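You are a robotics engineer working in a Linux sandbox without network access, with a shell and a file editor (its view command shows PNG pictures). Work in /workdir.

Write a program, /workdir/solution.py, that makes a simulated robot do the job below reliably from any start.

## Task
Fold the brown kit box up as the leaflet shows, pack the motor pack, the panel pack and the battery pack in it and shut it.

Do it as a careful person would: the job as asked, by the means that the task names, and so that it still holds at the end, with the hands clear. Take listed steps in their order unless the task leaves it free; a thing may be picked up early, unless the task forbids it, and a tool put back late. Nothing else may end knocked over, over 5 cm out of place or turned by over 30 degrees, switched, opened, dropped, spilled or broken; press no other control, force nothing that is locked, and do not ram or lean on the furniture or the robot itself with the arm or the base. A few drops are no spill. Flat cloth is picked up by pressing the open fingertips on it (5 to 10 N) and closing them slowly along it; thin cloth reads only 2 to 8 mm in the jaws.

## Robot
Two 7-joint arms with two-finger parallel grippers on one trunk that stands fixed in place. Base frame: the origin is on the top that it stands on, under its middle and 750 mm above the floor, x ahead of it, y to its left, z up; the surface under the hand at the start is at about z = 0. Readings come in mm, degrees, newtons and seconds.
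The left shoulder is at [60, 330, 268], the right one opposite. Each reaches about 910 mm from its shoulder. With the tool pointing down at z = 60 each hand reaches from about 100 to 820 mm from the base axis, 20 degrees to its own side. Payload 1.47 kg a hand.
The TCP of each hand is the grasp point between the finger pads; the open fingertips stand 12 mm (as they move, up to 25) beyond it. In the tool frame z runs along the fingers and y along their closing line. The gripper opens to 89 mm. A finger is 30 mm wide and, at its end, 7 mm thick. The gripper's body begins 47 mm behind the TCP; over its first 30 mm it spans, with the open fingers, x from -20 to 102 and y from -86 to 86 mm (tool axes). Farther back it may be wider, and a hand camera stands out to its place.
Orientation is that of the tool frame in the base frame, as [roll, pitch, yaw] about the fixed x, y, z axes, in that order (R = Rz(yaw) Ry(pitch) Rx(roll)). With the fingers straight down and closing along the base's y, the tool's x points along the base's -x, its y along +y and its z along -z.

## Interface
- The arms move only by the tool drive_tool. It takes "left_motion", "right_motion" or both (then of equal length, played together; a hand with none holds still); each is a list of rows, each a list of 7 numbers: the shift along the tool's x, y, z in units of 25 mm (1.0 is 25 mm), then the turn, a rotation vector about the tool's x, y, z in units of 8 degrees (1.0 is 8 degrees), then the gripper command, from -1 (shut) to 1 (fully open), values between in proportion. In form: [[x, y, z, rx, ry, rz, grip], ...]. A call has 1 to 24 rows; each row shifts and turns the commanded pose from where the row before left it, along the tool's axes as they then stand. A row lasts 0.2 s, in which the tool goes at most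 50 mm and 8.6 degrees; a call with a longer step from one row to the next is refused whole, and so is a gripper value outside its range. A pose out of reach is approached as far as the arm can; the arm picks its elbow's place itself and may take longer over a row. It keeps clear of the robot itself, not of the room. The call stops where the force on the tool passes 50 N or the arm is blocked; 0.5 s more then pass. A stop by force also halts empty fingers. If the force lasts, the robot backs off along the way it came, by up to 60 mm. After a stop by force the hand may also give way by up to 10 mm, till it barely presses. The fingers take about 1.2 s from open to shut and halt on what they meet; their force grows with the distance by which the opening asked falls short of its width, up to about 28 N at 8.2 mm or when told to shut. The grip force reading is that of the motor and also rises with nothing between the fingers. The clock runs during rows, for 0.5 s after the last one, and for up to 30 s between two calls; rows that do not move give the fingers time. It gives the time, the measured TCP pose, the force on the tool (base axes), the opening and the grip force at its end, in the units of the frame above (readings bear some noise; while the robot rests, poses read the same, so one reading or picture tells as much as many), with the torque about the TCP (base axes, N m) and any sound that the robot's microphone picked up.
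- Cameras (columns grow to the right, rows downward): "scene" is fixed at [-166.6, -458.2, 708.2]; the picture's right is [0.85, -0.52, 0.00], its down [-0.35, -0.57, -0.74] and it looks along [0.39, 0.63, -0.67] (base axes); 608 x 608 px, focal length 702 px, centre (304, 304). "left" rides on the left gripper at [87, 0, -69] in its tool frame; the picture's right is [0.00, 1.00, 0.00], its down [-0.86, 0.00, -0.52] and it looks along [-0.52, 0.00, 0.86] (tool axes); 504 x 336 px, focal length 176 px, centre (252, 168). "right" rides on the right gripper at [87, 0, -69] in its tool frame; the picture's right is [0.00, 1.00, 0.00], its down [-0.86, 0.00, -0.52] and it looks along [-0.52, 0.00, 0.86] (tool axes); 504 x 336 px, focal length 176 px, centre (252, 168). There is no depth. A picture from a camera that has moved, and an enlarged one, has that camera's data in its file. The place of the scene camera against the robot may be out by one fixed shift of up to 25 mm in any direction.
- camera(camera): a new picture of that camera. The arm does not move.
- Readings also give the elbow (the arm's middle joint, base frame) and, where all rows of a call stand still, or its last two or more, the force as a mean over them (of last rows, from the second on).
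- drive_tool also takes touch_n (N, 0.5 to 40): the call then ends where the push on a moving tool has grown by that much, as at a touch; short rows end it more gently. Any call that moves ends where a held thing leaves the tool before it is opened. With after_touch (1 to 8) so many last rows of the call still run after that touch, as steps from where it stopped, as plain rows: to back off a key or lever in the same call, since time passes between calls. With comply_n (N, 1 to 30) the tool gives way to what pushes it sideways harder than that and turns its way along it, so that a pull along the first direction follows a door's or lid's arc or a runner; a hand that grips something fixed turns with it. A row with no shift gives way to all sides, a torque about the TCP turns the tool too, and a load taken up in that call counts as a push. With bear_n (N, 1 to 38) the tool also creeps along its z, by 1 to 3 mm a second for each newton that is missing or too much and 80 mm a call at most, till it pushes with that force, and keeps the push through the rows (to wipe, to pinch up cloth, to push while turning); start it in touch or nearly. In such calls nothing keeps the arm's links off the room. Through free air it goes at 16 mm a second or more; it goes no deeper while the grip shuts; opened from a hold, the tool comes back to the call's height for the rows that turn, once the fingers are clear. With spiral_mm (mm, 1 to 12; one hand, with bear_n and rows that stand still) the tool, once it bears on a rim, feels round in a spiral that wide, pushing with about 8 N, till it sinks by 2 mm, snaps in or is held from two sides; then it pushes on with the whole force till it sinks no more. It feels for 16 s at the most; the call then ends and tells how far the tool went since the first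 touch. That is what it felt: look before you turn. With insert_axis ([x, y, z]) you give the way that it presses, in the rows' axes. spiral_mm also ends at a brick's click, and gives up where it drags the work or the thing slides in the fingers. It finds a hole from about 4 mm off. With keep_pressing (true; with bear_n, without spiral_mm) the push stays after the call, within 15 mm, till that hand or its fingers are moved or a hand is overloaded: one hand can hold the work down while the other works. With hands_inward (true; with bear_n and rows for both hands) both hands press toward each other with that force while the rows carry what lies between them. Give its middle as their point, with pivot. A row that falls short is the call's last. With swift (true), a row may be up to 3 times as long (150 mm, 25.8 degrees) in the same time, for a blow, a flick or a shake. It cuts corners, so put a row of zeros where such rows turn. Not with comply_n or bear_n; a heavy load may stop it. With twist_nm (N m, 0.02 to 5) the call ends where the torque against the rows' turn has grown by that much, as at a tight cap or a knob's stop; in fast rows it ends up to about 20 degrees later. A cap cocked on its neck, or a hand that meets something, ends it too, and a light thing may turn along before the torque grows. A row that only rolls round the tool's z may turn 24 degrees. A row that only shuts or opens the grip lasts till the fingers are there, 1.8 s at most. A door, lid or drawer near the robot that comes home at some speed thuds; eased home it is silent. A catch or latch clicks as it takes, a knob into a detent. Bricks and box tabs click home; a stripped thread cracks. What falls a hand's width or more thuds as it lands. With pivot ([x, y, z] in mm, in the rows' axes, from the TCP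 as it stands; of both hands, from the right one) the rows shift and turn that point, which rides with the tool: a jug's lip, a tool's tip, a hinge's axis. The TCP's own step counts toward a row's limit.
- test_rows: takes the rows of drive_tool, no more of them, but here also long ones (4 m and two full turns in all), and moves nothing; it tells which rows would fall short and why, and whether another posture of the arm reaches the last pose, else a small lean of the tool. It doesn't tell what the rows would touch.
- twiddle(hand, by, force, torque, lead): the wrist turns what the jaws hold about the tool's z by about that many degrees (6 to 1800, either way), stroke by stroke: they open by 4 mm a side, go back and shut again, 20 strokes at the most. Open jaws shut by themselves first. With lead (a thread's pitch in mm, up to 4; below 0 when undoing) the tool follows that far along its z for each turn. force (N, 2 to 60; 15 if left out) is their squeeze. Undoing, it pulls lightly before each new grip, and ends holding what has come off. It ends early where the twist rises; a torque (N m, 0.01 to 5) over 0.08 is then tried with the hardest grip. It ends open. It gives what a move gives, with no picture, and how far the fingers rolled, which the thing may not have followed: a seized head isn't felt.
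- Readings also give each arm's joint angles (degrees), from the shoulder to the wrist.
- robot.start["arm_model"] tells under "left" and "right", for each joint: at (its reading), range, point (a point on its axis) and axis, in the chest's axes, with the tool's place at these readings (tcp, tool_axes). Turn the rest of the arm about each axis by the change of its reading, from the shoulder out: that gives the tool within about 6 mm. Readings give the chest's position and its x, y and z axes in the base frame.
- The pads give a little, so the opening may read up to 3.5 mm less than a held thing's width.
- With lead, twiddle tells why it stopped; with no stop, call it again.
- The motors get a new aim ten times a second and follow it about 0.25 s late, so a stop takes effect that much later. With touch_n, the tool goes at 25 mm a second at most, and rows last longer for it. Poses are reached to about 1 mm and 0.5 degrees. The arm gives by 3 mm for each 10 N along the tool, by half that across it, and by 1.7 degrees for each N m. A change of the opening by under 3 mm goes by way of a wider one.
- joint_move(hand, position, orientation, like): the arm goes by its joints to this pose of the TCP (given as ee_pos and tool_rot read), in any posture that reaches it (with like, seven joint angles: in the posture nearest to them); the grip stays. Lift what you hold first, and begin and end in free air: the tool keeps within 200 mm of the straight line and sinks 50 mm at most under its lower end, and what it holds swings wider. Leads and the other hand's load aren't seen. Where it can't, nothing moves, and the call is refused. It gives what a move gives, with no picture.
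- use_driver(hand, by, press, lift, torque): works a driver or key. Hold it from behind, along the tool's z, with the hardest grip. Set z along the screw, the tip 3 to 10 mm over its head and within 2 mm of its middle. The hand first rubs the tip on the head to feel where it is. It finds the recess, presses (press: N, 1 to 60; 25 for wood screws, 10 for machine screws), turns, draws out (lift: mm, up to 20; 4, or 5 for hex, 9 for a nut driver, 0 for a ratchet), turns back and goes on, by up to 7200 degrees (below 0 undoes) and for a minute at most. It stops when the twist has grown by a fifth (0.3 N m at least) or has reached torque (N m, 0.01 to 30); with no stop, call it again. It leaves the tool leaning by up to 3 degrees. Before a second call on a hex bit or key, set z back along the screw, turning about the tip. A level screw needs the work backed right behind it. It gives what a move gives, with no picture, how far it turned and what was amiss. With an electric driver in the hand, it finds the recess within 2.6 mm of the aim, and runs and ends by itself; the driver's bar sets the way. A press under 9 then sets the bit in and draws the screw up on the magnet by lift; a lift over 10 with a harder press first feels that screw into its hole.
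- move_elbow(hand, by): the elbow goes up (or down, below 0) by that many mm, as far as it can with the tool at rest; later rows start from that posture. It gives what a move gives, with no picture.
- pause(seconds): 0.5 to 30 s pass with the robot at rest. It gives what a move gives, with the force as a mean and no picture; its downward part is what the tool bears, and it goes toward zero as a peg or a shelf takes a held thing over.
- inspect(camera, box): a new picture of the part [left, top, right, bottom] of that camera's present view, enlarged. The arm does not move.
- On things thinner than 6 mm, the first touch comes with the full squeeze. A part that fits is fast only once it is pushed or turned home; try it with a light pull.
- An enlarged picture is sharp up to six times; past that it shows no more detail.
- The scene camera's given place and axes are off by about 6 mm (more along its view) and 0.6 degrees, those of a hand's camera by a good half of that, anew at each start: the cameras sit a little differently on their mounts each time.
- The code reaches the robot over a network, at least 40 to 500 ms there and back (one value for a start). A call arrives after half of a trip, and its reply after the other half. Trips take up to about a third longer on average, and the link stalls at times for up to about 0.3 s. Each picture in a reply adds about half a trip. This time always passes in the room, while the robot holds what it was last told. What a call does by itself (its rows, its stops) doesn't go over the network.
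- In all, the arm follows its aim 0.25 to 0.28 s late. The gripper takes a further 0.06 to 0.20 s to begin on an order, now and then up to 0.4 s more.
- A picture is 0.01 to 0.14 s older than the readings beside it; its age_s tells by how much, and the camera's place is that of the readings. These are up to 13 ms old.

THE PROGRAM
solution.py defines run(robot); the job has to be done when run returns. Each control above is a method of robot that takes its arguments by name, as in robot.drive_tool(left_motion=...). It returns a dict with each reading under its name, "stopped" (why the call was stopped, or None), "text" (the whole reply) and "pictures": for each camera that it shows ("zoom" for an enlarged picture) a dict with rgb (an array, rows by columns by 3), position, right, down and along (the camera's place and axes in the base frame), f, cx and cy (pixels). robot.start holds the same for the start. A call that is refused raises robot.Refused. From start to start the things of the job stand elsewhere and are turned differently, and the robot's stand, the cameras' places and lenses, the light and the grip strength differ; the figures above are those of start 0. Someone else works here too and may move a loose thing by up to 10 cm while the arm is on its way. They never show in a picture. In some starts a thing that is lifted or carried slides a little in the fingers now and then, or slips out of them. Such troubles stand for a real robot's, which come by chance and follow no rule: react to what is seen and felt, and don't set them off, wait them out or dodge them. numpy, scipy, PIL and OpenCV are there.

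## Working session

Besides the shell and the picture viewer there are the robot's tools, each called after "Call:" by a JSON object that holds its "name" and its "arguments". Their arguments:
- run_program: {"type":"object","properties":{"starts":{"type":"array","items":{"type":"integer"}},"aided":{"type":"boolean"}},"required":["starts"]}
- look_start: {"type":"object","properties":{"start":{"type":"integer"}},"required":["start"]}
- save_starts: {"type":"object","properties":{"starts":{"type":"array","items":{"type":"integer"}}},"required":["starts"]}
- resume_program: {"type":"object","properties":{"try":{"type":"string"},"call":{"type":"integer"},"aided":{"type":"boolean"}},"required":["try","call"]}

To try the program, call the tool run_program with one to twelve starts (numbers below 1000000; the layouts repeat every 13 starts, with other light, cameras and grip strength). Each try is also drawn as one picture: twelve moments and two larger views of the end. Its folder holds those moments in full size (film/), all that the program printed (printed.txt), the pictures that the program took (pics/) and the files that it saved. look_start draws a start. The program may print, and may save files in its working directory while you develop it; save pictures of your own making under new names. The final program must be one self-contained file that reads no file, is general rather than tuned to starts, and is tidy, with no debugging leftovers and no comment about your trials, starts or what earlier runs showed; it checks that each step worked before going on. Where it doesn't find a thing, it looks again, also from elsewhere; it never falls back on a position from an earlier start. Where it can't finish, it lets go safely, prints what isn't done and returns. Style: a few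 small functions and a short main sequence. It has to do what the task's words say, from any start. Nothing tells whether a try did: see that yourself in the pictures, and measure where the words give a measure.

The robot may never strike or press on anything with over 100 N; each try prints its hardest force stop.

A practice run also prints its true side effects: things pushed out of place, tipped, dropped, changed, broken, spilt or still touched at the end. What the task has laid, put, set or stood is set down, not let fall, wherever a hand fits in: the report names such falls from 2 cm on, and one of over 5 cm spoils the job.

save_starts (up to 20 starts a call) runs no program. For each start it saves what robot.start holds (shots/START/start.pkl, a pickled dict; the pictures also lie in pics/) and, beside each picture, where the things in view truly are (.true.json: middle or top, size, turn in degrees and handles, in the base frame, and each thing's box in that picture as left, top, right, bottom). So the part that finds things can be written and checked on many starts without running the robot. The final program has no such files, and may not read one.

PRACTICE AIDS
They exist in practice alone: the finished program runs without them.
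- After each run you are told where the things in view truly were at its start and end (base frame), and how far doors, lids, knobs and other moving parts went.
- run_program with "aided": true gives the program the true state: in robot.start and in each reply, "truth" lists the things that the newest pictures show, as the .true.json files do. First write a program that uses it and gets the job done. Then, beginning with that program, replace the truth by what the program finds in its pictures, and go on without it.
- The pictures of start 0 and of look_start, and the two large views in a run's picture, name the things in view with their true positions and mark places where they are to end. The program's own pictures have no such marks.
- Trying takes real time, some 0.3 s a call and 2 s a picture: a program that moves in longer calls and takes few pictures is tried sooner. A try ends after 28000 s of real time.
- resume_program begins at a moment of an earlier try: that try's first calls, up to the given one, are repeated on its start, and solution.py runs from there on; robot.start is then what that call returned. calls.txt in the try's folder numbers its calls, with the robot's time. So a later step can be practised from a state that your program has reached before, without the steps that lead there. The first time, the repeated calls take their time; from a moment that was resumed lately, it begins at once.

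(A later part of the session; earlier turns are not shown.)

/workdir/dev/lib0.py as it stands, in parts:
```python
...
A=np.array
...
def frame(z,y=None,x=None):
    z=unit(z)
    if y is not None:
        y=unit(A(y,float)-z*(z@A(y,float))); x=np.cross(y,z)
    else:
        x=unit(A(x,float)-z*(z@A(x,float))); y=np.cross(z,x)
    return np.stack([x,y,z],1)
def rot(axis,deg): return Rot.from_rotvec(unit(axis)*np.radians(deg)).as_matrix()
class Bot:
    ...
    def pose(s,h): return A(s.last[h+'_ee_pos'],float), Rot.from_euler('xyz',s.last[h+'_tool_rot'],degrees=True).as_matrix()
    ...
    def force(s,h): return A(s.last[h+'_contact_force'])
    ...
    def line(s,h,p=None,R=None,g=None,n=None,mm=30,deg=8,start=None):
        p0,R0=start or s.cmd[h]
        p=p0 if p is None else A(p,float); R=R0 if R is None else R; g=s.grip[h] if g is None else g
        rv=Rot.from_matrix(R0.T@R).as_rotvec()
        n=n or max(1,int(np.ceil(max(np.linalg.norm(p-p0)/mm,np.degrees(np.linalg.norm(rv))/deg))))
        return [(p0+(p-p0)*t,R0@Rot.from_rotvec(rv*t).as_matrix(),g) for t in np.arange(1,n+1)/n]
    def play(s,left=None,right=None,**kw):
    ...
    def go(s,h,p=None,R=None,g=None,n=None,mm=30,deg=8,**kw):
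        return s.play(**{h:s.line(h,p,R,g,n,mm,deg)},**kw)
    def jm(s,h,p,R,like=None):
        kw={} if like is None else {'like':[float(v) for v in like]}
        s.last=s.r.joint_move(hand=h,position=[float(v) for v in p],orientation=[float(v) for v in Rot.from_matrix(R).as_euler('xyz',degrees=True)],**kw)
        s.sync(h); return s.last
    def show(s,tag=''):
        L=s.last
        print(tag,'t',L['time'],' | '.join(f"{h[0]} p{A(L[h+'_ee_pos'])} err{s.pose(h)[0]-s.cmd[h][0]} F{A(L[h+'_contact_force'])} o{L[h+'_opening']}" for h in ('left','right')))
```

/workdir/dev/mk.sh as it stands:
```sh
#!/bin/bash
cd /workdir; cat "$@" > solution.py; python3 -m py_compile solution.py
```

Call:
{"name": "run_program", "arguments": {"starts": [2], "aided": true}}

```text
start 2: the program ran to its end; ended at 18 s after 18 calls; force stops 0; side effects: none; picture: runs/004_start2/film.png
truly, at the start (base frame, mm): brown kit box middle [164.0, -141.0, 2.0], turned -12.0 degrees; motor pack middle [84.0, -575.0, 22.0], turned -52.0 degrees; brown kit box inside top [164.0, -139.0, 3.0], turned -12.0 degrees; panel pack middle [149.0, -532.0, 17.0], turned -61.0 degrees; battery pack middle [215.0, -490.0, 18.0], turned -49.0 degrees; box leaflet middle [462.0, -191.0, 133.0], turned -106.0 degrees; brown kit box right back ear middle [301.0, -71.0, 2.0], turned to 0.0 degrees (shut 90.0, open 0.0); brown kit box right lid wing middle [309.0, 23.0, 2.0], turned to 0.0 degrees (shut 90.0, open 0.0); pack board middle [149.0, -532.0, 4.0], turned -57.0 degrees; brown kit box right side middle [282.0, -165.0, 2.0], turned to 0.0 degrees (shut 90.0, open 0.0); yellow t-shirt middle [101.0, -1023.0, 36.0]; brown kit box back wall middle [183.0, -47.0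, 2.0], turned to -0.0 degrees (shut 90.0, open 0.0); brown kit box lid middle [201.0, 42.0, 2.0], turned to 0.0 degrees (shut 90.0, open 0.0); brown kit box lid flap middle [218.0, 126.0, 2.0], turned to 0.0 degrees (shut 90.0, open 0.0); brown kit box right front ear middle [262.0, -260.0, 2.0], turned to -0.0 degrees (shut 90.0, open 0.0); blue tray middle [195.0, -1035.0, 20.0], turned -90.0 degrees
truly, at the end (base frame, mm): brown kit box middle [164.0, -141.0, 2.0], turned -12.0 degrees; motor pack middle [84.0, -575.0, 22.0], turned -52.0 degrees; brown kit box inside top [164.0, -139.0, 3.0], turned -12.0 degrees; panel pack middle [149.0, -532.0, 17.0], turned -61.0 degrees; battery pack middle [215.0, -490.0, 18.0], turned -49.0 degrees; pack board middle [149.0, -532.0, 4.0], turned -57.0 degrees; brown kit box back wall middle [183.0, -47.0, 2.0], turned to -0.0 degrees (shut 90.0, open 0.0); brown kit box right back ear middle [301.0, -71.0, 2.0], turned to 0.0 degrees (shut 90.0, open 0.0); brown kit box lid middle [201.0, 42.0, 2.0], turned to 0.0 degrees (shut 90.0, open 0.0); brown kit box right lid wing middle [309.0, 23.0, 2.0], turned to 0.0 degrees (shut 90.0, open 0.0); brown kit box right side middle [282.0, -165.0, 2.0], turned to 0.0 degrees (shut 90.0, open 0.0); box leaflet middle [462.0, -191.0, 133.0], turned -106.0 degrees; yellow t-shirt middle [101.0, -1023.0, 36.0]; brown kit box left lid wing middle [93.0, 67.0, 2.0], turned to 0.0 degrees (shut 90.0, open 0.0); brown kit box lid flap middle [218.0, 126.0, 2.0], turned to 0.0 degrees (shut 90.0, open 0.0); brown kit box left side middle [45.0, -116.0, 2.0], turned to 0.0 degrees (shut 90.0, open 0.0)
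truly, parts that move: brown kit box right back ear turns from 90 (shut) to 0 (open) degrees: 0 at the start, 0 to 0 on the way, 0 at the end; brown kit box right lid wing turns from 90 (shut) to 0 (open) degrees: 0 at the start, 0 to 0 on the way, 0 at the end; brown kit box right side turns from 90 (shut) to 0 (open) degrees: 0 at the start, 0 to 0 on the way, 0 at the end; brown kit box back wall turns from 90 (shut) to 0 (open) degrees: -0 at the start, -0 to -0 on the way, -0 at the end; brown kit box lid turns from 90 (shut) to 0 (open) degrees: 0 at the start, 0 to 0 on the way, 0 at the end; brown kit box lid flap turns from 90 (shut) to 0 (open) degrees: 0 at the start, 0 to 0 on the way, 0 at the end; brown kit box right front ear turns from 90 (shut) to 0 (open) degrees: -0 at the start, -0 to -0 on the way, -0 at the end; brown kit box left lid wing turns from 90 (shut) to 0 (open) degrees: 0 at the start, 0 to 0 on the way, 0 at the end
'chest axes', 'truth', 'pictures'] [] 1.4069907665252686
[ 0.3 -0.3 -0.9] [-0.8 -0.7  0. ] [-0.6  0.7 -0.5]
time: 5.1
left_ee_pos: [230.2, -60.2, 329.8]
left_tool_rot: [-179.9, 62.2, -49.2]
left_contact_force: [-0.7, -0.5, 0.4]
left_ft_torque: [-0.01, -0.02, 0.0]
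left_opening: 88.9
left_gripper_force: 0.1
left_joint angles: [52.8, 52.5, 16.4, 34.8, 12.6, 153.0, 29.2]
left_elbow: [207.0, 111.6, 406.5]
right_ee_pos: [68.2, -730.4, 254.6]
right_tool_rot: [-180.0, 0.0, 180.0]
right_contact_force: [0.2, 0.3, 0.4]
right_ft_torque: [0.04, -0.01, -0.01]
right_opening: 88.8
right_gripper_force: 0.0
right_joint angles: [-85.8, -14.2, -2.8, 127.3, -0.7, 66.9, 91.8]
right_elbow: [54.8, -310.0, 564.8]
chest position: [-0.0, 0.2, 267.9]
chest axes: [[1.0, 0.0, 0.0], [0.0, 1.0, 0.0], [0.0, 0.0, 1.0]]
face t 5.9 l p[230.2 -60.1 329.8] err[0.  0.1 0. ] F[ 0.3 -0.4  0.4] o88.9 | r p[  68.2 -730.4  254.6] err[0. 0. 0.] F[ 0.   0.1 -0.7] o88.8
face t 7.6 l p[230.2 -60.1 329.8] err[0.  0.1 0. ] F[-0.2 -0.8  0.8] o44.3 | r p[  68.2 -730.4  254.6] err[0. 0. 0.] F[0.7 0.1 0.1] o88.8
face t 9.4 l p[230.2 -60.1 329.7] err[ 0.   0.1 -0.1] F[ 0.  -0.1  0.4] o0.0 | r p[  68.2 -730.4  254.6] err[0. 0. 0.] F[ 0.5  0.8 -0.2] o88.8
time: 12.2
left_ee_pos: [230.1, -60.0, 330.0]
left_tool_rot: [-117.6, -0.1, 40.7]
left_contact_force: [0.5, 0.4, -0.3]
left_ft_torque: [-0.02, 0.0, -0.01]
left_opening: 0.0
left_gripper_force: 19.1
left_joint angles: [53.4, 52.6, 14.7, 34.5, 13.4, 153.4, 118.6]
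left_elbow: [206.4, 110.1, 406.7]
right_ee_pos: [68.3, -730.4, 254.6]
right_tool_rot: [-180.0, 0.0, 180.0]
right_contact_force: [-0.1, 0.2, -0.1]
right_ft_torque: [0.02, 0.03, 0.01]
right_opening: 88.8
right_gripper_force: 0.0
right_joint angles: [-85.8, -14.2, -2.8, 127.3, -0.7, 66.9, 91.8]
right_elbow: [54.8, -310.0, 564.8]
chest position: [-0.0, 0.2, 267.9]
chest axes: [[1.0, 0.0, 0.0], [0.0, 1.0, 0.0], [0.0, 0.0, 1.0]]
side t 14.2 l p[230.1 -60.  330. ] err[0. 0. 0.] F[ 0.  -0.9  0.4] o88.7 | r p[  68.2 -730.4  254.6] err[0. 0. 0.] F[ 0.8 -0.3  0.1] o88.8
side t 15.9 l p[230.1 -60.  329.9] err[ 0.   0.  -0.1] F[ 0.8 -0.1 -0.8] o44.1 | r p[  68.2 -730.4  254.6] err[0. 0. 0.] F[ 0.2 -0.8 -0.5] o88.8
side t 17.7 l p[230.2 -60.  329.8] err[ 0.1  0.  -0.2] F[0.3 0.1 1. ] o0.1 | r p[  68.2 -730.4  254.6] err[0. 0. 0.] F[ 0.1 -0.4 -0.7] o88.8
left hand would fall short: row 1 (row 1: the arm is stretched; short by 747.0 mm and 0.0 degrees; no clear posture reaches the last pose from here)
26.68392014503479
```

```bash
cd /workdir; cat > dev/m.py <<'EOF'
import sys,glob,os
from PIL import Image, ImageDraw
# montage: m.py [run] pattern cols size
run=sys.argv[1]
if run=='-': run=sorted(glob.glob('/workdir/runs/*'),key=os.path.getmtime)[-1]
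else: run=glob.glob(f'/workdir/runs/{run}*')[0]
pat=sys.argv[2]; cols=int(sys.argv[3]); sz=int(sys.argv[4])
fs=sorted(glob.glob(f'{run}/{pat}'))
if len(sys.argv)>5: fs=eval('fs['+sys.argv[5]+']')
ims=[Image.open(f).convert('RGB') for f in fs]
h=int(sz*ims[0].height/ims[0].width)
W=Image.new('RGB',(sz*cols,h*((len(ims)+cols-1)//cols)))
for i,(f,m) in enumerate(zip(fs,ims)):
    k=min(sz/m.width,h/m.height); m=m.resize((int(m.width*k),int(m.height*k)),Image.LANCZOS); ImageDraw.Draw(m).text((3,3),os.path.basename(f),fill=(255,255,0)); W.paste(m,((i%cols)*sz,(i//cols)*h))
W.save('/tmp/m.png'); print(run,len(fs))
EOF
cat runs/$(ls -t runs|head -1)/printed.txt; ls runs/$(ls -t runs|head -1)/pics; python3 dev/m.py - 'pics/*zoom.png' 4 450
```

```text
time: 1.2
left_ee_pos: [329.4, -29.1, 330.6]
left_tool_rot: [-179.9, 0.1, -180.0]
left_contact_force: [-0.5, -0.4, -0.6]
left_ft_torque: [0.0, -0.01, -0.01]
left_opening: 88.9
left_gripper_force: 0.0
left_joint angles: [47.1, -6.0, 5.7, 106.7, 0.6, 79.2, -127.3]
left_elbow: [70.4, 312.2, 564.7]
right_ee_pos: [68.2, -730.4, 254.6]
right_tool_rot: [-180.0, 0.0, 180.0]
right_contact_force: [0.3, -0.4, -0.4]
right_ft_torque: [-0.04, 0.01, 0.01]
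right_opening: 88.8
right_gripper_force: 0.0
right_joint angles: [-85.8, -14.2, -2.8, 127.3, -0.7, 66.9, 91.8]
right_elbow: [54.8, -310.0, 564.8]
left joints allow a turn about the tool's z of: [40.0, -300.0]
chest position: [-0.0, 0.2, 267.9]
chest axes: [[1.0, 0.0, 0.0], [0.0, 1.0, 0.0], [0.0, 0.0, 1.0]] ['stopped', 'text', 'time', 'left_ee_pos', 'left_tool_rot', 'left_contact_force', 'left_ft_torque', 'left_opening', 'left_gripper_force', 'left_joint angles', 'left_elbow', 'right_ee_pos', 'right_tool_rot', 'right_contact_force', 'right_ft_torque', 'right_opening', 'right_gripper_force', 'right_joint angles', 'right_elbow', "left joints allow a turn about the tool's z of", 'chest position', 'chest axes', 'truth', 'pictures'] [] 1.4069907665252686
[ 0.3 -0.3 -0.9] [-0.8 -0.7  0. ] [-0.6  0.7 -0.5]
time: 5.1
left_ee_pos: [230.2, -60.2, 329.8]
left_tool_rot: [-179.9, 62.2, -49.2]
left_contact_force: [-0.7, -0.5, 0.4]
left_ft_torque: [-0.01, -0.02, 0.0]
left_opening: 88.9
left_gripper_force: 0.1
left_joint angles: [52.8, 52.5, 16.4, 34.8, 12.6, 153.0, 29.2]
left_elbow: [207.0, 111.6, 406.5]
right_ee_pos: [68.2, -730.4, 254.6]
right_tool_rot: [-180.0, 0.0, 180.0]
right_contact_force: [0.2, 0.3, 0.4]
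right_ft_torque: [0.04, -0.01, -0.01]
right_opening: 88.8
right_gripper_force: 0.0
right_joint angles: [-85.8, -14.2, -2.8, 127.3, -0.7, 66.9, 91.8]
right_elbow: [54.8, -310.0, 564.8]
chest position: [-0.0, 0.2, 267.9]
chest axes: [[1.0, 0.0, 0.0], [0.0, 1.0, 0.0], [0.0, 0.0, 1.0]]
face t 5.9 l p[230.2 -60.1 329.8] err[0.  0.1 0. ] F[ 0.3 -0.4  0.4] o88.9 | r p[  68.2 -730.4  254.6] err[0. 0. 0.] F[ 0.   0.1 -0.7] o88.8
face t 7.6 l p[230.2 -60.1 329.8] err[0.  0.1 0. ] F[-0.2 -0.8  0.8] o44.3 | r p[  68.2 -730.4  254.6] err[0. 0. 0.] F[0.7 0.1 0.1] o88.8
face t 9.4 l p[230.2 -60.1 329.7] err[ 0.   0.1 -0.1] F[ 0.  -0.1  0.4] o0.0 | r p[  68.2 -730.4  254.6] err[0. 0. 0.] F[ 0.5  0.8 -0.2] o88.8
time: 12.2
left_ee_pos: [230.1, -60.0, 330.0]
left_tool_rot: [-117.6, -0.1, 40.7]
left_contact_force: [0.5, 0.4, -0.3]
left_ft_torque: [-0.02, 0.0, -0.01]
left_opening: 0.0
left_gripper_force: 19.1
left_joint angles: [53.4, 52.6, 14.7, 34.5, 13.4, 153.4, 118.6]
left_elbow: [206.4, 110.1, 406.7]
right_ee_pos: [68.3, -730.4, 254.6]
right_tool_rot: [-180.0, 0.0, 180.0]
right_contact_force: [-0.1, 0.2, -0.1]
right_ft_torque: [0.02, 0.03, 0.01]
right_opening: 88.8
right_gripper_force: 0.0
right_joint angles: [-85.8, -14.2, -2.8, 127.3, -0.7, 66.9, 91.8]
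right_elbow: [54.8, -310.0, 564.8]
chest position: [-0.0, 0.2, 267.9]
chest axes: [[1.0, 0.0, 0.0], [0.0, 1.0, 0.0], [0.0, 0.0, 1.0]]
side t 14.2 l p[230.1 -60.  330. ] err[0. 0. 0.] F[ 0.  -0.9  0.4] o88.7 | r p[  68.2 -730.4  254.6] err[0. 0. 0.] F[ 0.8 -0.3  0.1] o88.8
side t 15.9 l p[230.1 -60.  329.9] err[ 0.   0.  -0.1] F[ 0.8 -0.1 -0.8] o44.1 | r p[  68.2 -730.4  254.6] err[0. 0. 0.] F[ 0.2 -0.8 -0.5] o88.8
side t 17.7 l p[230.2 -60.  329.8] err[ 0.1  0.  -0.2] F[0.3 0.1 1. ] o0.1 | r p[  68.2 -730.4  254.6] err[0. 0. 0.] F[ 0.1 -0.4 -0.7] o88.8
left hand would fall short: row 1 (row 1: the arm is stretched; short by 747.0 mm and 0.0 degrees; no clear posture reaches the last pose from here)
26.68392014503479
000_left.json
000_left.png
000_right.json
000_right.png
000_scene.json
000_scene.png
005_zoom.json
005_zoom.png
007_zoom.json
007_zoom.png
009_zoom.json
009_zoom.png
010_zoom.json
010_zoom.png
014_zoom.json
014_zoom.png
016_zoom.json
016_zoom.png
019_zoom.json
019_zoom.png
020_zoom.json
020_zoom.png
/workdir/runs/004_start2 8
```

View /tmp/m.png

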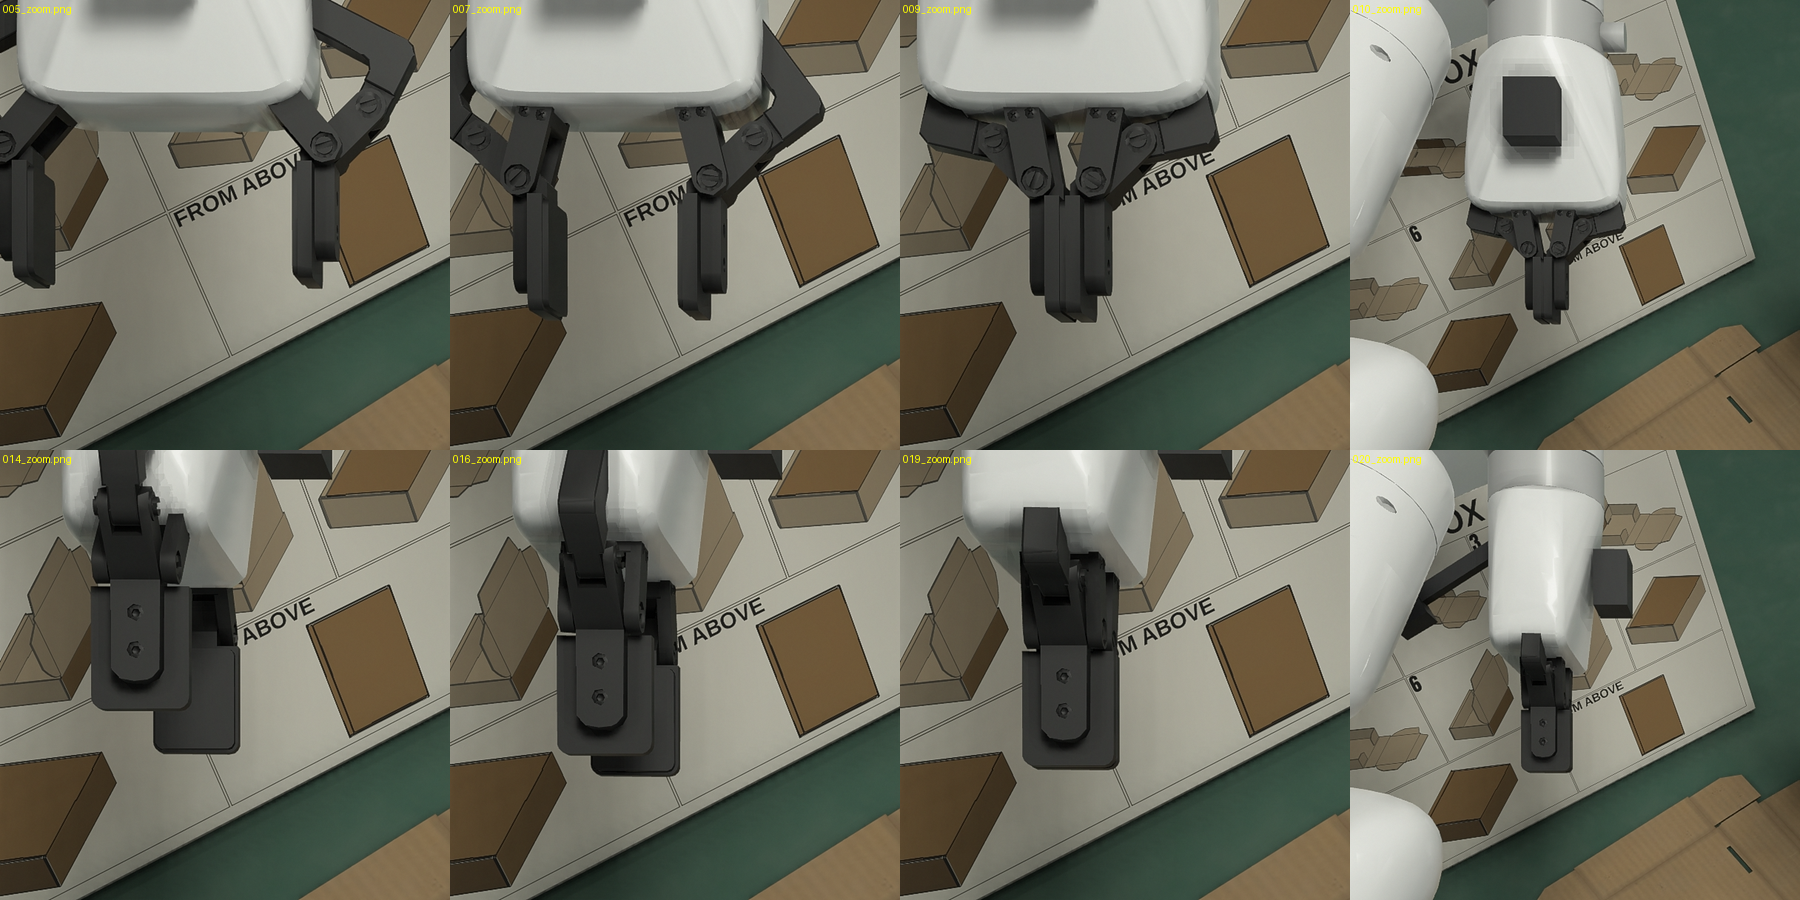

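```bash
cd /workdir; cat >> dev/lib0.py <<'EOF'
def zoom_at(b,P,half,cam='scene'):
    c=b.scene; d=A(P)-c['position']; z=d@c['along']
    u=c['cx']+c['f']*(d@c['right'])/z; v=c['cy']+c['f']*(d@c['down'])/z; w=half*c['f']/z
    b.last=b.r.inspect(camera='scene',box=[int(max(0,u-w)),int(max(0,v-w)),int(min(608,u+w)),int(min(608,v+w))]); return b.last
def truth(b): return {t['name'].replace('brown kit box ',''):t for t in b.last.get('truth',[])}
def angles(b):
    T=truth(b); s=' '.join(f"{''.join(w[0] for w in n.split()) if len(n.split())>1 else n}={t['now']:.0f}" for n,t in sorted(T.items()) if 'now' in t)
    if 'brown kit box' in T: t=T['brown kit box']; s+=f" box {t['centre']} {t['yaw']} tilt {t['tilt']}"
    return s
def tiplen(op): return 55*np.sqrt(1-((op/2-9)/55)**2)-29.9
class Box:
    def __init__(s,c,yaw): s.c=A([c[0],c[1],0.]); s.R=rot([0,0,1],yaw)
    def P(s,*p): return s.c+s.R@A(p if len(p)==3 else p[0],float)
    def V(s,*p): return s.R@A(p if len(p)==3 else p[0],float)
    def inv(s,p): return s.R.T@(A(p)-s.c)
def true_box(b):
    T=truth(b); t=T['brown kit box']; return Box(t['centre'],t['yaw'])
EOF
cat > dev/e2.py <<'EOF'
def run(robot):
    b=Bot(robot); b.scene=robot.start['pictures']['scene']
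    B=true_box(b); TL=tiplen(0)
    Rr=frame(B.V(0.15,0.35,-1),x=B.V(0,-1,0)); Rl=frame([0,0,-1],x=B.V(0,1,0))
    b.play(left=b.line('left',g=-1,n=1),right=b.line('right',g=-1,n=1))
    hold=B.P(-30,-30,3)-Rr[:,2]*TL
    for h,p,R in (('left',B.P(160,0,200),Rl),('right',hold+[0,0,100],Rr)):
        print(b.jm(h,p,R)['text'])
    b.go('right',hold+[0,0,12]); b.show('above')
    b.go('right',hold-[0,0,5],touch_n=3); b.show('touch'); print(b.last['text'])
    b.go('right',b.cmd['right'][0]-[0,0,4]); b.show('press')
    b.go('left',B.P(160,0,TL+10)); b.show('l above')
    b.go('left',B.P(160,0,TL-4),mm=2,touch_n=2); b.show('l touch')
    b.go('left',b.cmd['left'][0]+[0,0,1.]); b.show('l up')
    z0=b.cmd['left'][0][2]
    zoom_at(b,B.P(100,0,30),130); print(angles(b))
    b.go('left',B.P(140,0,z0),mm=2,touch_n=3); b.show('l edge'); print(B.inv(b.pose('left')[0]),angles(b))
    p0=b.cmd['left'][0]
    for th in (0,5,10,20,30,45,60,75,90):
        t=np.radians(th); r=48.5-0.7
        b.go('left',p0+B.V(r*np.cos(t)-48.5,0,r*np.sin(min(t,0.8))),n=3); b.show(str(th)); print(angles(b))
        if th in (10,45,90): zoom_at(b,B.P(100,0,30),130); print(angles(b))
    b.go('left',p0+[0,0,35]); b.show('back'); print(angles(b))
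    zoom_at(b,B.P(100,0,30),130); print(angles(b))
    b.last=robot.pause(seconds=5); print(angles(b))
EOF
dev/mk.sh dev/lib0.py dev/e2.py
cat > dev/last.sh <<'EOF'
#!/bin/bash
cd /workdir; d=runs/$(ls -t runs|head -1); echo $d; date; cat $d/printed.txt | cut -c1-${1:-260}
EOF
chmod +x dev/last.sh
```

```text
(no output)
```

Call:
{"name": "run_program", "arguments": {"starts": [3], "aided": true}}

```text
start 3: the program ran to its end; ended at 39 s after 26 calls; force stops 0; side effects: kit box is still touched; picture: runs/005_start3/film.png
truly, at the start (base frame, mm): brown kit box middle [174.0, 145.0, 2.0], turned -12.0 degrees; motor pack middle [197.0, -169.0, 22.0], turned -63.0 degrees; brown kit box inside top [174.0, 147.0, 3.0], turned -12.0 degrees; panel pack middle [270.0, -140.0, 17.0], turned -72.0 degrees; battery pack middle [342.0, -111.0, 18.0], turned -60.0 degrees; box leaflet middle [473.0, 211.0, 133.0], turned -81.0 degrees; brown kit box right back ear middle [312.0, 213.0, 2.0], turned to 0.0 degrees (shut 90.0, open 0.0); brown kit box right side middle [292.0, 120.0, 2.0], turned to 0.0 degrees (shut 90.0, open 0.0); brown kit box right lid wing middle [321.0, 307.0, 2.0], turned to 0.0 degrees (shut 90.0, open 0.0); pack board middle [270.0, -140.0, 4.0], turned -68.0 degrees; brown kit box right front ear middle [272.0, 25.0, 2.0], turned to -0.0 degrees (shut 90.0, open 0.0); brown kit box back wall middle [194.0, 239.0, 2.0], turned to -0.0 degrees (shut 90.0, open 0.0); brown kit box lid middle [213.0, 327.0, 2.0], turned to 0.0 degrees (shut 90.0, open 0.0); brown kit box lid flap middle [231.0, 411.0, 2.0], turned to 0.0 degrees (shut 90.0, open 0.0); brown kit box front wall middle [154.0, 52.0, 2.0], turned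 to -0.0 degrees (shut 90.0, open 0.0); brown kit box wall top middle [148.0, 25.0, 2.0], turned to -0.0 degrees (shut 90.0, open 0.0)
truly, at the end (base frame, mm): brown kit box middle [174.0, 146.0, 2.0], turned -12.0 degrees; motor pack middle [197.0, -169.0, 22.0], turned -63.0 degrees; brown kit box inside top [175.0, 147.0, 3.0], turned -12.0 degrees; panel pack middle [270.0, -140.0, 17.0], turned -72.0 degrees; battery pack middle [342.0, -111.0, 18.0], turned -60.0 degrees; brown kit box right side middle [292.0, 120.0, 2.0], turned to -0.0 degrees (shut 90.0, open 0.0); brown kit box front wall middle [154.0, 52.0, 2.0], turned to 0.0 degrees (shut 90.0, open 0.0); brown kit box wall top middle [149.0, 25.0, 2.0], turned to -0.0 degrees (shut 90.0, open 0.0); brown kit box left side middle [56.0, 171.0, 2.0], turned to 0.0 degrees (shut 90.0, open 0.0); brown kit box left front ear middle [36.0, 76.0, 2.0], turned to 0.0 degrees (shut 90.0, open 0.0); brown kit box right back ear middle [312.0, 214.0, 2.0], turned to 0.1 degrees (shut 90.0, open 0.0); brown kit box right front ear middle [272.0, 25.0, 2.0], turned to 0.0 degrees (shut 90.0, open 0.0); brown kit box inner wall middle [143.0, -1.0, 2.0], turned to -0.0 degrees (shut 90.0, open 0.0); brown kit box back wall middle [194.0, 239.0, 2.0], turned to 0.0 degrees (shut 90.0, open 0.0); brown kit box left back ear middle [77.0, 264.0, 2.0], turned to 0.0 degrees (shut 90.0, open 0.0); box leaflet middle [473.0, 211.0, 133.0], turned -81.0 degrees
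truly, parts that move: brown kit box right back ear turns from 90 (shut) to 0 (open) degrees: 0 at the start, 0 to 0.1 on the way, 0.1 at the end; brown kit box right side turns from 90 (shut) to 0 (open) degrees: 0 at the start, 0 to 0 on the way, -0 at the end; brown kit box right lid wing turns from 90 (shut) to 0 (open) degrees: 0 at the start, 0 to 0 on the way, 0 at the end; brown kit box right front ear turns from 90 (shut) to 0 (open) degrees: -0 at the start, -0 to -0 on the way, 0 at the end; brown kit box back wall turns from 90 (shut) to 0 (open) degrees: -0 at the start, -0 to -0 on the way, 0 at the end; brown kit box lid turns from 90 (shut) to 0 (open) degrees: 0 at the start, 0 to 0 on the way, 0 at the end; brown kit box lid flap turns from 90 (shut) to 0 (open) degrees: 0 at the start, 0 to 0 on the way, 0 at the end; brown kit box front wall turns from 90 (shut) to 0 (open) degrees: -0 at the start, -0 to -0 on the way, 0 at the end
r[0.  0.6 4.1] F[ 0.7 -0.4  0.9] o0.1
bw=-0 fw=0 iw=-0 lbe=0 lfe=0 ls=0 rbe=0 rfe=0 rs=-0 wt=-0 box [174.0, 146.0, 2.0] -12.0 tilt 0
10 t 24.2 l p[318.3 113.9  35.1] err[ 0.4 -0.7 -0.2] F[-0.1 -0.4  0. ] o0.0 | r p[132.1 115.6  31.1] err[0.  0.6 4.1] F[ 0.6 -0.4  0.5] o0.1
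bw=-0 fw=0 iw=-0 lbe=0 lfe=0 ls=0 rbe=0 rfe=0 rs=-0 wt=-0 box [174.0, 146.0, 2.0] -12.0 tilt 0
bw=-0 fw=0 iw=-0 lbe=0 lfe=0 ls=0 rbe=0 rfe=0 rs=-0 wt=-0 box [174.0, 146.0, 2.0] -12.0 tilt 0
20 t 25.6 l p[316.1 114.5  42.8] err[ 0.3 -0.5 -0.5] F[-0.4  0.8 -0.3] o0.0 | r p[132.1 115.6  31.1] err[0.  0.6 4.1] F[0.9 0.7 0.9] o0.1
bw=-0 fw=0 iw=-0 lbe=0 lfe=0 ls=0 rbe=0 rfe=0 rs=-0 wt=-0 box [174.0, 146.0, 2.0] -12.0 tilt 0
30 t 26.9 l p[311.7 116.   50.2] err[-0.7  0.2 -0.7] F[-0.4 -0.1 -0.2] o0.0 | r p[132.1 115.6  31.1] err[0.  0.6 4.1] F[0.3 0.7 1.5] o0.1
bw=-0 fw=0 iw=-0 lbe=0 lfe=0 ls=0 rbe=0 rfe=0 rs=-0 wt=-0 box [174.0, 146.0, 2.0] -12.0 tilt 0
45 t 28.1 l p[303.9 117.7  59.5] err[-1.   0.3 -1.3] F[0.2 0.3 0.4] o0.0 | r p[132.1 115.5  31.1] err[0.  0.5 4.1] F[-0.1  0.5  0.2] o0.1
bw=-0 fw=0 iw=-0 lbe=0 lfe=0 ls=0 rbe=0 rfe=0 rs=-0 wt=-0 box [174.0, 146.0, 2.0] -12.0 tilt 0
bw=-0 fw=0 iw=-0 lbe=0 lfe=0 ls=0 rbe=0 rfe=0 rs=-0 wt=-0 box [174.0, 146.0, 2.0] -12.0 tilt 0
60 t 29.5 l p[293.8 118.8  59.9] err[-1.4 -0.6 -1.4] F[-0.3  0.6  0.5] o0.0 | r p[132.1 115.5  31.1] err[0.  0.5 4.1] F[-0.6  0.2  0.6] o0.1
bw=-0 fw=0 iw=-0 lbe=0 lfe=0 ls=0 rbe=0 rfe=0 rs=-0 wt=-0 box [174.0, 146.0, 2.0] -12.0 tilt 0
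75 t 30.7 l p[284.1 121.5  59. ] err[ 0.1 -0.3 -2.3] F[-0.1  0.4  1.6] o0.0 | r p[132.1 115.5  31.1] err[0.  0.5 4.1] F[-0.2  0.3  1.6] o0.1
bw=-0 fw=0 iw=-0 lbe=0 lfe=0 ls=0 rbe=0 rfe=0 rlw=0 rs=-0 wt=-0 box [174.0, 146.0, 2.0] -12.0 tilt 0
90 t 31.9 l p[272.2 123.6  60.2] err[ 0.3 -0.8 -1.1] F[-1.2  0.  -0.2] o0.0 | r p[132.1 115.5  31.1] err[0.  0.5 4.1] F[0.5 0.7 1.2] o0.1
bw=-0 fw=0 iw=-0 lbe=0 lfe=0 ls=0 rbe=0 rfe=0 rlw=0 rs=-0 wt=-0 box [174.0, 146.0, 2.0] -12.0 tilt 0
bw=-0 fw=0 iw=-0 lbe=0 lfe=0 ls=0 rbe=0 rfe=0 rlw=0 rs=-0 wt=-0 box [174.0, 146.0, 2.0] -12.0 tilt 0
back t 33.1 l p[319.2 114.3  62.7] err[-0.1  0.   0.7] F[ 1.4 -0.4 -0.2] o0.0 | r p[132.1 115.5  31.1] err[0.  0.5 4.1] F[0.1 0.2 0.9] o0.1
bw=-0 fw=0 iw=-0 lbe=0 lfe=0 ls=0 rbe=0 rfe=0 rs=-0 wt=-0 box [174.0, 146.0, 2.0] -12.0 tilt 0
bw=-0 fw=0 iw=-0 lbe=0 lfe=0 ls=0 rbe=0 rfe=0 rs=-0 wt=-0 box [174.0, 146.0, 2.0] -12.0 tilt 0
bw=0 fw=0 iw=-0 lbe=0 lfe=0 ls=0 rbe=0 rfe=0 rs=-0 wt=-0 box [174.0, 146.0, 2.0] -12.0 tilt 0
```

```bash
cd /workdir; dev/last.sh; python3 dev/m.py - 'pics/*zoom.png' 3 500
```

```text
runs/005_start3
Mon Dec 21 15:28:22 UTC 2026
time: 7.3
left_ee_pos: [330.0, 111.6, 200.1]
left_tool_rot: [179.9, 0.2, 77.9]
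left_contact_force: [-0.1, 0.9, 0.2]
left_ft_torque: [-0.04, 0.01, 0.02]
left_opening: 0.0
left_gripper_force: 21.6
left_joint angles: [-35.2, -53.1, 60.7, 139.9, 45.7, 78.0, 77.7]
left_elbow: [-91.7, 167.7, 465.1]
right_ee_pos: [440.4, -142.2, 290.4]
right_tool_rot: [-180.0, 0.0, 180.0]
right_contact_force: [-0.6, -0.2, 0.4]
right_ft_torque: [0.04, 0.01, 0.01]
right_opening: 0.1
right_gripper_force: 22.1
right_joint angles: [83.4, -17.5, -50.4, 117.5, -13.9, 74.3, -141.9]
right_elbow: [93.6, -391.4, 555.1]
chest position: [-0.0, 0.1, 267.7]
chest axes: [[1.0, 0.0, 0.0], [0.0, 1.0, 0.0], [0.0, 0.0, 1.0]]
time: 10.1
left_ee_pos: [330.1, 111.6, 200.4]
left_tool_rot: [179.9, 0.3, 77.9]
left_contact_force: [-0.8, 0.5, 0.2]
left_ft_torque: [-0.01, 0.02, -0.01]
left_opening: 0.0
left_gripper_force: 21.5
left_joint angles: [-35.2, -53.1, 60.6, 139.9, 45.7, 78.0, 77.6]
left_elbow: [-91.7, 167.7, 465.1]
right_ee_pos: [133.0, 114.6, 125.9]
right_tool_rot: [-170.8, 19.0, -99.2]
right_contact_force: [-0.8, -0.1, 0.6]
right_ft_torque: [0.01, 0.01, 0.02]
right_opening: 0.1
right_gripper_force: 22.1
right_joint angles: [118.1, -4.0, -36.8, 145.3, -32.5, 22.1, -149.6]
right_elbow: [80.4, -295.3, 561.8]
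chest position: [-0.0, 0.1, 267.7]
chest axes: [[1.0, 0.0, 0.0], [0.0, 1.0, 0.0], [0.0, 0.0, 1.0]]
above t 11.3 l p[330.1 111.6 200.4] err[0.1 0.  0.3] F[-0.2 -0.1  0.1] o0.0 | r p[133.1 115.1  38.9] err[-0.3  0.3  1.1] F[ 1.  -0.4  0.8] o0.1
  stopped: stopped in row 1 (right hand): the force on the tool changed by as much as was asked; the commanded pose now lies on the row's line, as far along as the tool got
touch t 12.6 l p[330.1 111.6 200.4] err[0.1 0.  0.3] F[-0.6  0.3  0. ] o0.0 | r p[132.1 115.   31. ] err[0. 0. 0.] F[-0.2 -0.7  1.2] o0.1
time: 12.6
left_ee_pos: [330.1, 111.6, 200.4]
left_tool_rot: [179.9, 0.3, 77.9]
left_contact_force: [-0.6, 0.3, 0.0]
left_ft_torque: [0.0, 0.0, -0.03]
left_opening: 0.0
left_gripper_force: 22.7
left_joint angles: [-35.2, -53.1, 60.6, 139.9, 45.7, 78.0, 77.6]
left_elbow: [-93.3, 169.0, 464.2]
right_ee_pos: [132.1, 115.0, 31.0]
right_tool_rot: [-170.9, 19.0, -99.3]
right_contact_force: [-0.2, -0.7, 1.2]
right_ft_torque: [-0.03, 0.0, 0.0]
right_opening: 0.1
right_gripper_force: 22.6
right_joint angles: [115.8, 16.1, -35.2, 146.8, -27.1, 1.6, -149.1]
right_elbow: [34.6, -206.9, 536.9]
right joints allow a turn about the tool's z of: [150.0, -50.0]
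chest position: [-0.0, 0.1, 267.7]
chest axes: [[1.0, 0.0, 0.0], [0.0, 1.0, 0.0], [0.0, 0.0, 1.0]]
stopped in row 1 (right hand): the force on the tool changed by as much as was asked; the commanded pose now lies on the row's line, as far along as the tool got
press t 13.4 l p[330.1 111.6 200.4] err[0.1 0.  0.3] F[-1.1  0.2  0.1] o0.0 | r p[132.2 115.6  30.4] err[0.1 0.6 3.4] F[-0.7 -1.3  8.2] o0.1
l above t 15.2 l p[329.6 112.1  33.7] err[-0.9  0.4 -0.7] F[ 0.2  0.  -0.1] o0.0 | r p[132.2 115.6  30.4] err[0.1 0.6 3.4] F[-0.1 -1.   8.2] o0.1
  stopped: stopped in row 8 (left hand): the force on the tool changed by as much as was asked; the commanded pose now lies on the row's line, as far along as the tool got
l touch t 17.3 l p[329.8 111.4  24.6] err[0. 0. 0.] F[-0.2 -0.9  0.4] o0.0 | r p[132.1 115.5  30.8] err[0.  0.5 3.8] F[0.4 0.  0.4] o0.1
l up t 18.1 l p[330.6 111.   25.4] err[ 0.8 -0.4 -0.2] F[0.9 0.3 0.9] o0.0 | r p[132.1 115.5  30.9] err[0.  0.5 3.9] F[0.4 0.  1. ] o0.1
bw=0 fw=0 iw=-0 lbe=0 lfe=0 ls=0 rbe=0 rfe=0 rs=0 wt=-0 box [174.0, 146.0, 2.0] -12.0 tilt 0
  stopped: stopped in row 8 (left hand): the force on the tool changed by as much as was asked; the commanded pose now lies on the row's line, as far along as the tool got
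l edge t 20.6 l p[319.3 114.3  27. ] err[0. 0. 0.] F[-1.   1.5  2.6] o0.0 | r p[132.1 115.6  31.1] err[0.  0.6 4.1] F[ 0.9 -1.3  0.9] o0.1
[148.5   0.2  27. ] bw=-0 fw=0 iw=-0 lbe=0 lfe=0 ls=0 rbe=0 rfe=0 rs=-0 wt=-0 box [174.0, 146.0, 2.0] -12.0 tilt 0
0 t 21.8 l p[319.4 114.3  27. ] err[ 0.8 -0.1  0. ] F[-0.6  1.3  3.4] o0.0 | r p[132.1 115.6  31.1] err[0.  0.6 4.1] F[0.2 0.1 0.8] o0.1
bw=-0 fw=0 iw=-0 lbe=0 lfe=0 ls=0 rbe=0 rfe=0 rs=-0 wt=-0 box [174.0, 146.0, 2.0] -12.0 tilt 0
5 t 23.0 l p[317.8 113.9  29.8] err[-0.6 -0.6 -1.4] F[-0.7 -0.1 -0.5] o0.0 | r p[132.1 115.6  31.1] err[0.  0.6 4.1] F[ 0.7 -0.4  0.9] o0.1
bw=-0 fw=0 iw=-0 lbe=0 lfe=0 ls=0 rbe=0 rfe=0 rs=-0 wt=-0 box [174.0, 146.0, 2.0] -12.0 tilt 0
10 t 24.2 l p[318.3 113.9  35.1] err[ 0.4 -0.7 -0.2] F[-0.1 -0.4  0. ] o0.0 | r p[132.1 115.6  31.1] err[0.  0.6 4.1] F[ 0.6 -0.4  0.5] o0.1
bw=-0 fw=0 iw=-0 lbe=0 lfe=0 ls=0 rbe=0 rfe=0 rs=-0 wt=-0 box [174.0, 146.0, 2.0] -12.0 tilt 0
bw=-0 fw=0 iw=-0 lbe=0 lfe=0 ls=0 rbe=0 rfe=0 rs=-0 wt=-0 box [174.0, 146.0, 2.0] -12.0 tilt 0
20 t 25.6 l p[316.1 114.5  42.8] err[ 0.3 -0.5 -0.5] F[-0.4  0.8 -0.3] o0.0 | r p[132.1 115.6  31.1] err[0.  0.6 4.1] F[0.9 0.7 0.9] o0.1
bw=-0 fw=0 iw=-0 lbe=0 lfe=0 ls=0 rbe=0 rfe=0 rs=-0 wt=-0 box [174.0, 146.0, 2.0] -12.0 tilt 0
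30 t 26.9 l p[311.7 116.   50.2] err[-0.7  0.2 -0.7] F[-0.4 -0.1 -0.2] o0.0 | r p[132.1 115.6  31.1] err[0.  0.6 4.1] F[0.3 0.7 1.5] o0.1
bw=-0 fw=0 iw=-0 lbe=0 lfe=0 ls=0 rbe=0 rfe=0 rs=-0 wt=-0 box [174.0, 146.0, 2.0] -12.0 tilt 0
45 t 28.1 l p[303.9 117.7  59.5] err[-1.   0.3 -1.3] F[0.2 0.3 0.4] o0.0 | r p[132.1 115.5  31.1] err[0.  0.5 4.1] F[-0.1  0.5  0.2] o0.1
bw=-0 fw=0 iw=-0 lbe=0 lfe=0 ls=0 rbe=0 rfe=0 rs=-0 wt=-0 box [174.0, 146.0, 2.0] -12.0 tilt 0
bw=-0 fw=0 iw=-0 lbe=0 lfe=0 ls=0 rbe=0 rfe=0 rs=-0 wt=-0 box [174.0, 146.0, 2.0] -12.0 tilt 0
60 t 29.5 l p[293.8 118.8  59.9] err[-1.4 -0.6 -1.4] F[-0.3  0.6  0.5] o0.0 | r p[132.1 115.5  31.1] err[0.  0.5 4.1] F[-0.6  0.2  0.6] o0.1
bw=-0 fw=0 iw=-0 lbe=0 lfe=0 ls=0 rbe=0 rfe=0 rs=-0 wt=-0 box [174.0, 146.0, 2.0] -12.0 tilt 0
75 t 30.7 l p[284.1 121.5  59. ] err[ 0.1 -0.3 -2.3] F[-0.1  0.4  1.6] o0.0 | r p[132.1 115.5  31.1] err[0.  0.5 4.1] F[-0.2  0.3  1.6] o0.1
bw=-0 fw=0 iw=-0 lbe=0 lfe=0 ls=0 rbe=0 rfe=0 rlw=0 rs=-0 wt=-0 box [174.0, 146.0, 2.0] -12.0 tilt 0
90 t 31.9 l p[272.2 123.6  60.2] err[ 0.3 -0.8 -1.1] F[-1.2  0.  -0.2] o0.0 | r p[132.1 115.5  31.1] err[0.  0.5 4.1] F[0.5 0.7 1.2] o0.1
bw=-0 fw=0 iw=-0 lbe=0 lfe=0 ls=0 rbe=0 rfe=0 rlw=0 rs=-0 wt=-0 box [174.0, 146.0, 2.0] -12.0 tilt 0
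bw=-0 fw=0 iw=-0 lbe=0 lfe=0 ls=0 rbe=0 rfe=0 rlw=0 rs=-0 wt=-0 box [174.0, 146.0, 2.0] -12.0 tilt 0
back t 33.1 l p[319.2 114.3  62.7] err[-0.1  0.   0.7] F[ 1.4 -0.4 -0.2] o0.0 | r p[132.1 115.5  31.1] err[0.  0.5 4.1] F[0.1 0.2 0.9] o0.1
bw=-0 fw=0 iw=-0 lbe=0 lfe=0 ls=0 rbe=0 rfe=0 rs=-0 wt=-0 box [174.0, 146.0, 2.0] -12.0 tilt 0
bw=-0 fw=0 iw=-0 lbe=0 lfe=0 ls=0 rbe=0 rfe=0 rs=-0 wt=-0 box [174.0, 146.0, 2.0] -12.0 tilt 0
bw=0 fw=0 iw=-0 lbe=0 lfe=0 ls=0 rbe=0 rfe=0 rs=-0 wt=-0 box [174.0, 146.0, 2.0] -12.0 tilt 0
/workdir/runs/005_start3 5
```

View /tmp/m.png

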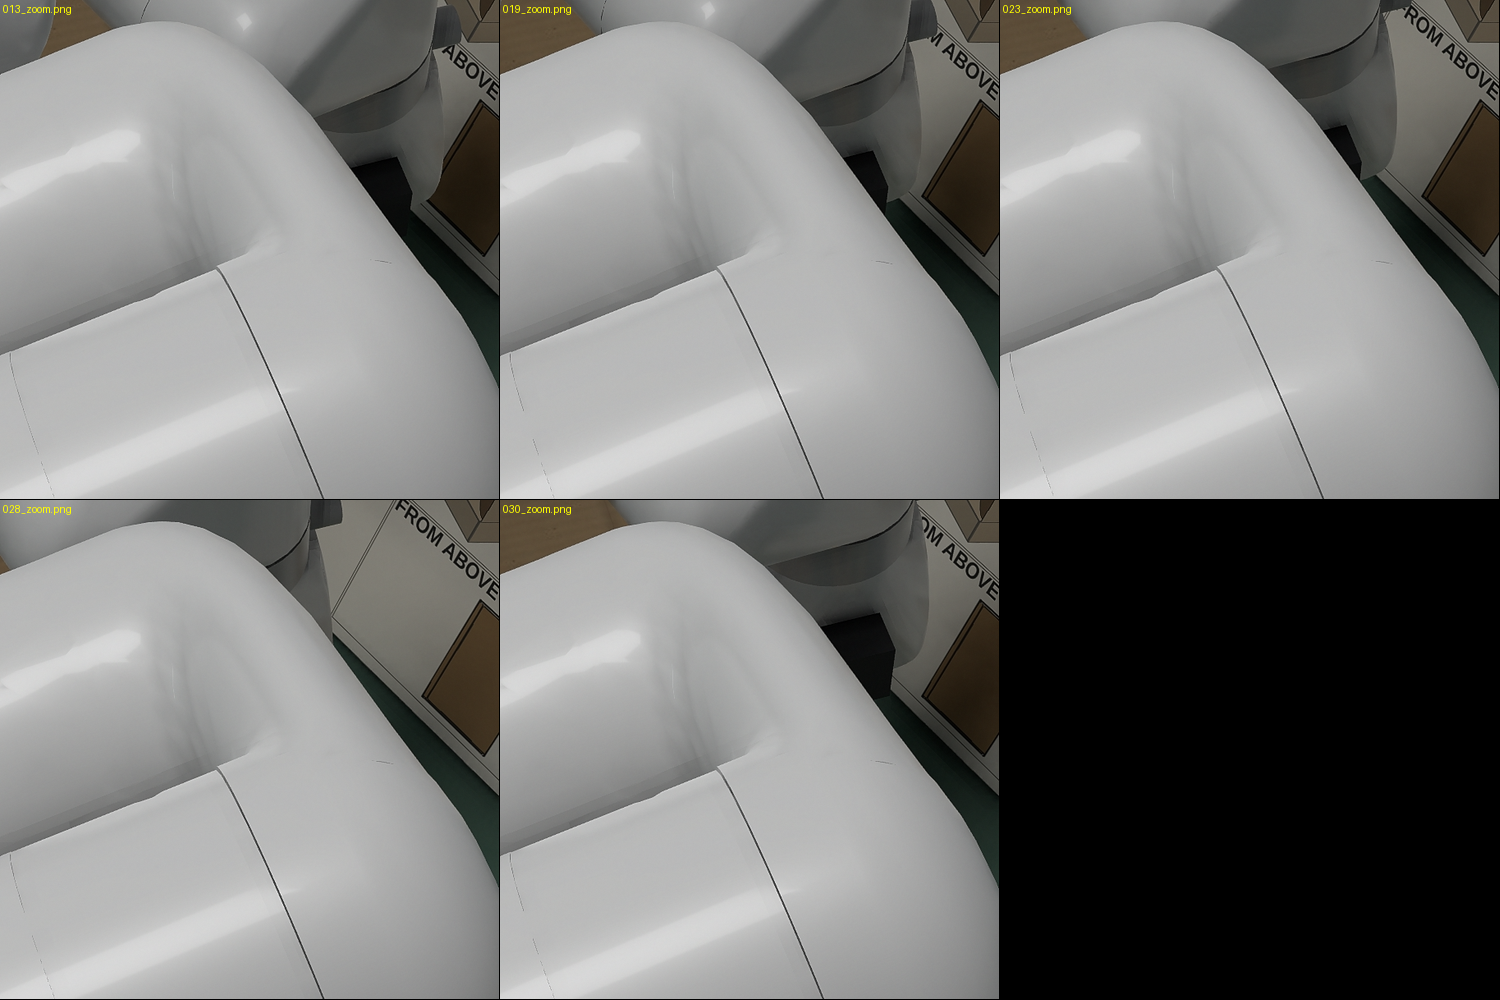

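```bash
cd /workdir; cat >> dev/lib0.py <<'EOF'
_log=open('log.txt','w')
def print(*a,**k):
    _log.write(' '.join(str(x) for x in a)+'\n'); _log.flush()
def st(b,B,tag,hands=('left','right')):
    L=b.last
    print(tag,L['time'],' | '.join(f"{h[0]} {B.inv(L[h+'_ee_pos'])} e{B.R.T@(b.pose(h)[0]-b.cmd[h][0])} F{B.R.T@A(L[h+'_contact_force'])} o{L[h+'_opening']}" for h in hands),angles(b))
EOF
sed -i "s/s=' '.join(f\"{''.join(w\[0\] for w in n.split()) if len(n.split())>1 else n}={t\['now'\]:.0f}\" for n,t in sorted(T.items()) if 'now' in t)/s=' '.join(f\"{''.join(w[0] for w in n.split()) if len(n.split())>1 else n}={t['now']:.0f}\" for n,t in sorted(T.items()) if abs(t.get('now',0))>0.6)/" dev/lib0.py
cat > dev/last.sh <<'EOF'
#!/bin/bash
cd /workdir; d=runs/$(ls -t runs|head -1); echo $d; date; cat $(find $d -name log.txt) | cut -c1-${1:-260}
EOF
cat > dev/e2.py <<'EOF'
def run(robot):
    b=Bot(robot); b.scene=robot.start['pictures']['scene']
    B=true_box(b); TL=tiplen(0)
    Rr=frame(B.V(0,-0.35,-1),x=B.V(0,-1,0)); Rl=frame(B.V(-0.06,0,-1),x=B.V(0,1,0))
    b.play(left=b.line('left',g=1,n=1),right=b.line('right',g=-1,n=1))
    hold=B.P(20,50,3)-Rr[:,2]*TL
    tl=tiplen(89)
    def at(x,z,R,op=89):  # TCP for outer pad tip at (x,z)
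        s=np.sign(R[:,1]@B.V(-1,0,0))
        return B.P(x,-20,z)-R[:,2]*tiplen(op)-R[:,1]*s*op/2
    Rl=frame(B.V(0.06,0,-1),x=B.V(0,1,0))
    Rl=frame(B.V(0.06,0,-1),x=B.V(0,-1,0))
    for h,p,R in (('left',at(-155,150,Rl),Rl),('right',hold+[0,0,100],Rr)):
        r=b.jm(h,p,R); print(r[h+'_joint angles'])
    b.go('right',hold+[0,0,6]); st(b,B,'above')
    b.go('right',n=3,bear_n=15,keep_pressing=True); st(b,B,'press'); print(b.last['text'].split('\n')[-1])
    Rl=frame(B.V(-0.07,0,-1),x=B.V(0,-1,0))
    if (Rl[:,1]@B.V(-1,0,0))*Rl[2,1]>0: Rl=frame(B.V(0.07,0,-1),x=B.V(0,-1,0))
    print(B.R.T@Rl)
    b.go('left',at(-153,8,Rl),Rl); st(b,B,'l above')
    b.go('left',at(-153,-4,Rl),mm=2,touch_n=2); st(b,B,'l touch')
    p0=b.cmd['left'][0]; print(B.inv(p0-at(0,0,Rl)+B.P(0,0,0)))
    zoom_at(b,B.P(-100,0,30),130)
    for i in range(1,12):
        b.go('left',p0+B.V(i,0,0),n=1); st(b,B,'slide',['left'])
        if b.force('left')@B.V(-1,0,0)>6: break
    p0=b.cmd['left'][0]
    zoom_at(b,B.P(-100,0,30),130)
    for th in (3,6,10,20,30,45,60,75,90):
        t=np.radians(th); r=48.5
        b.go('left',p0+B.V(48.5-r*np.cos(t),0,r*np.sin(min(t,0.8))),n=3); st(b,B,str(th),['left'])
        if th in (10,45,90): zoom_at(b,B.P(-100,0,30),130)
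    b.go('left',p0+B.V(10,0,35)); st(b,B,'back')
    zoom_at(b,B.P(-100,0,30),130)
    b.last=robot.pause(seconds=5); print(angles(b))
EOF
dev/mk.sh dev/lib0.py dev/e2.py
```

```text
(no output)
```

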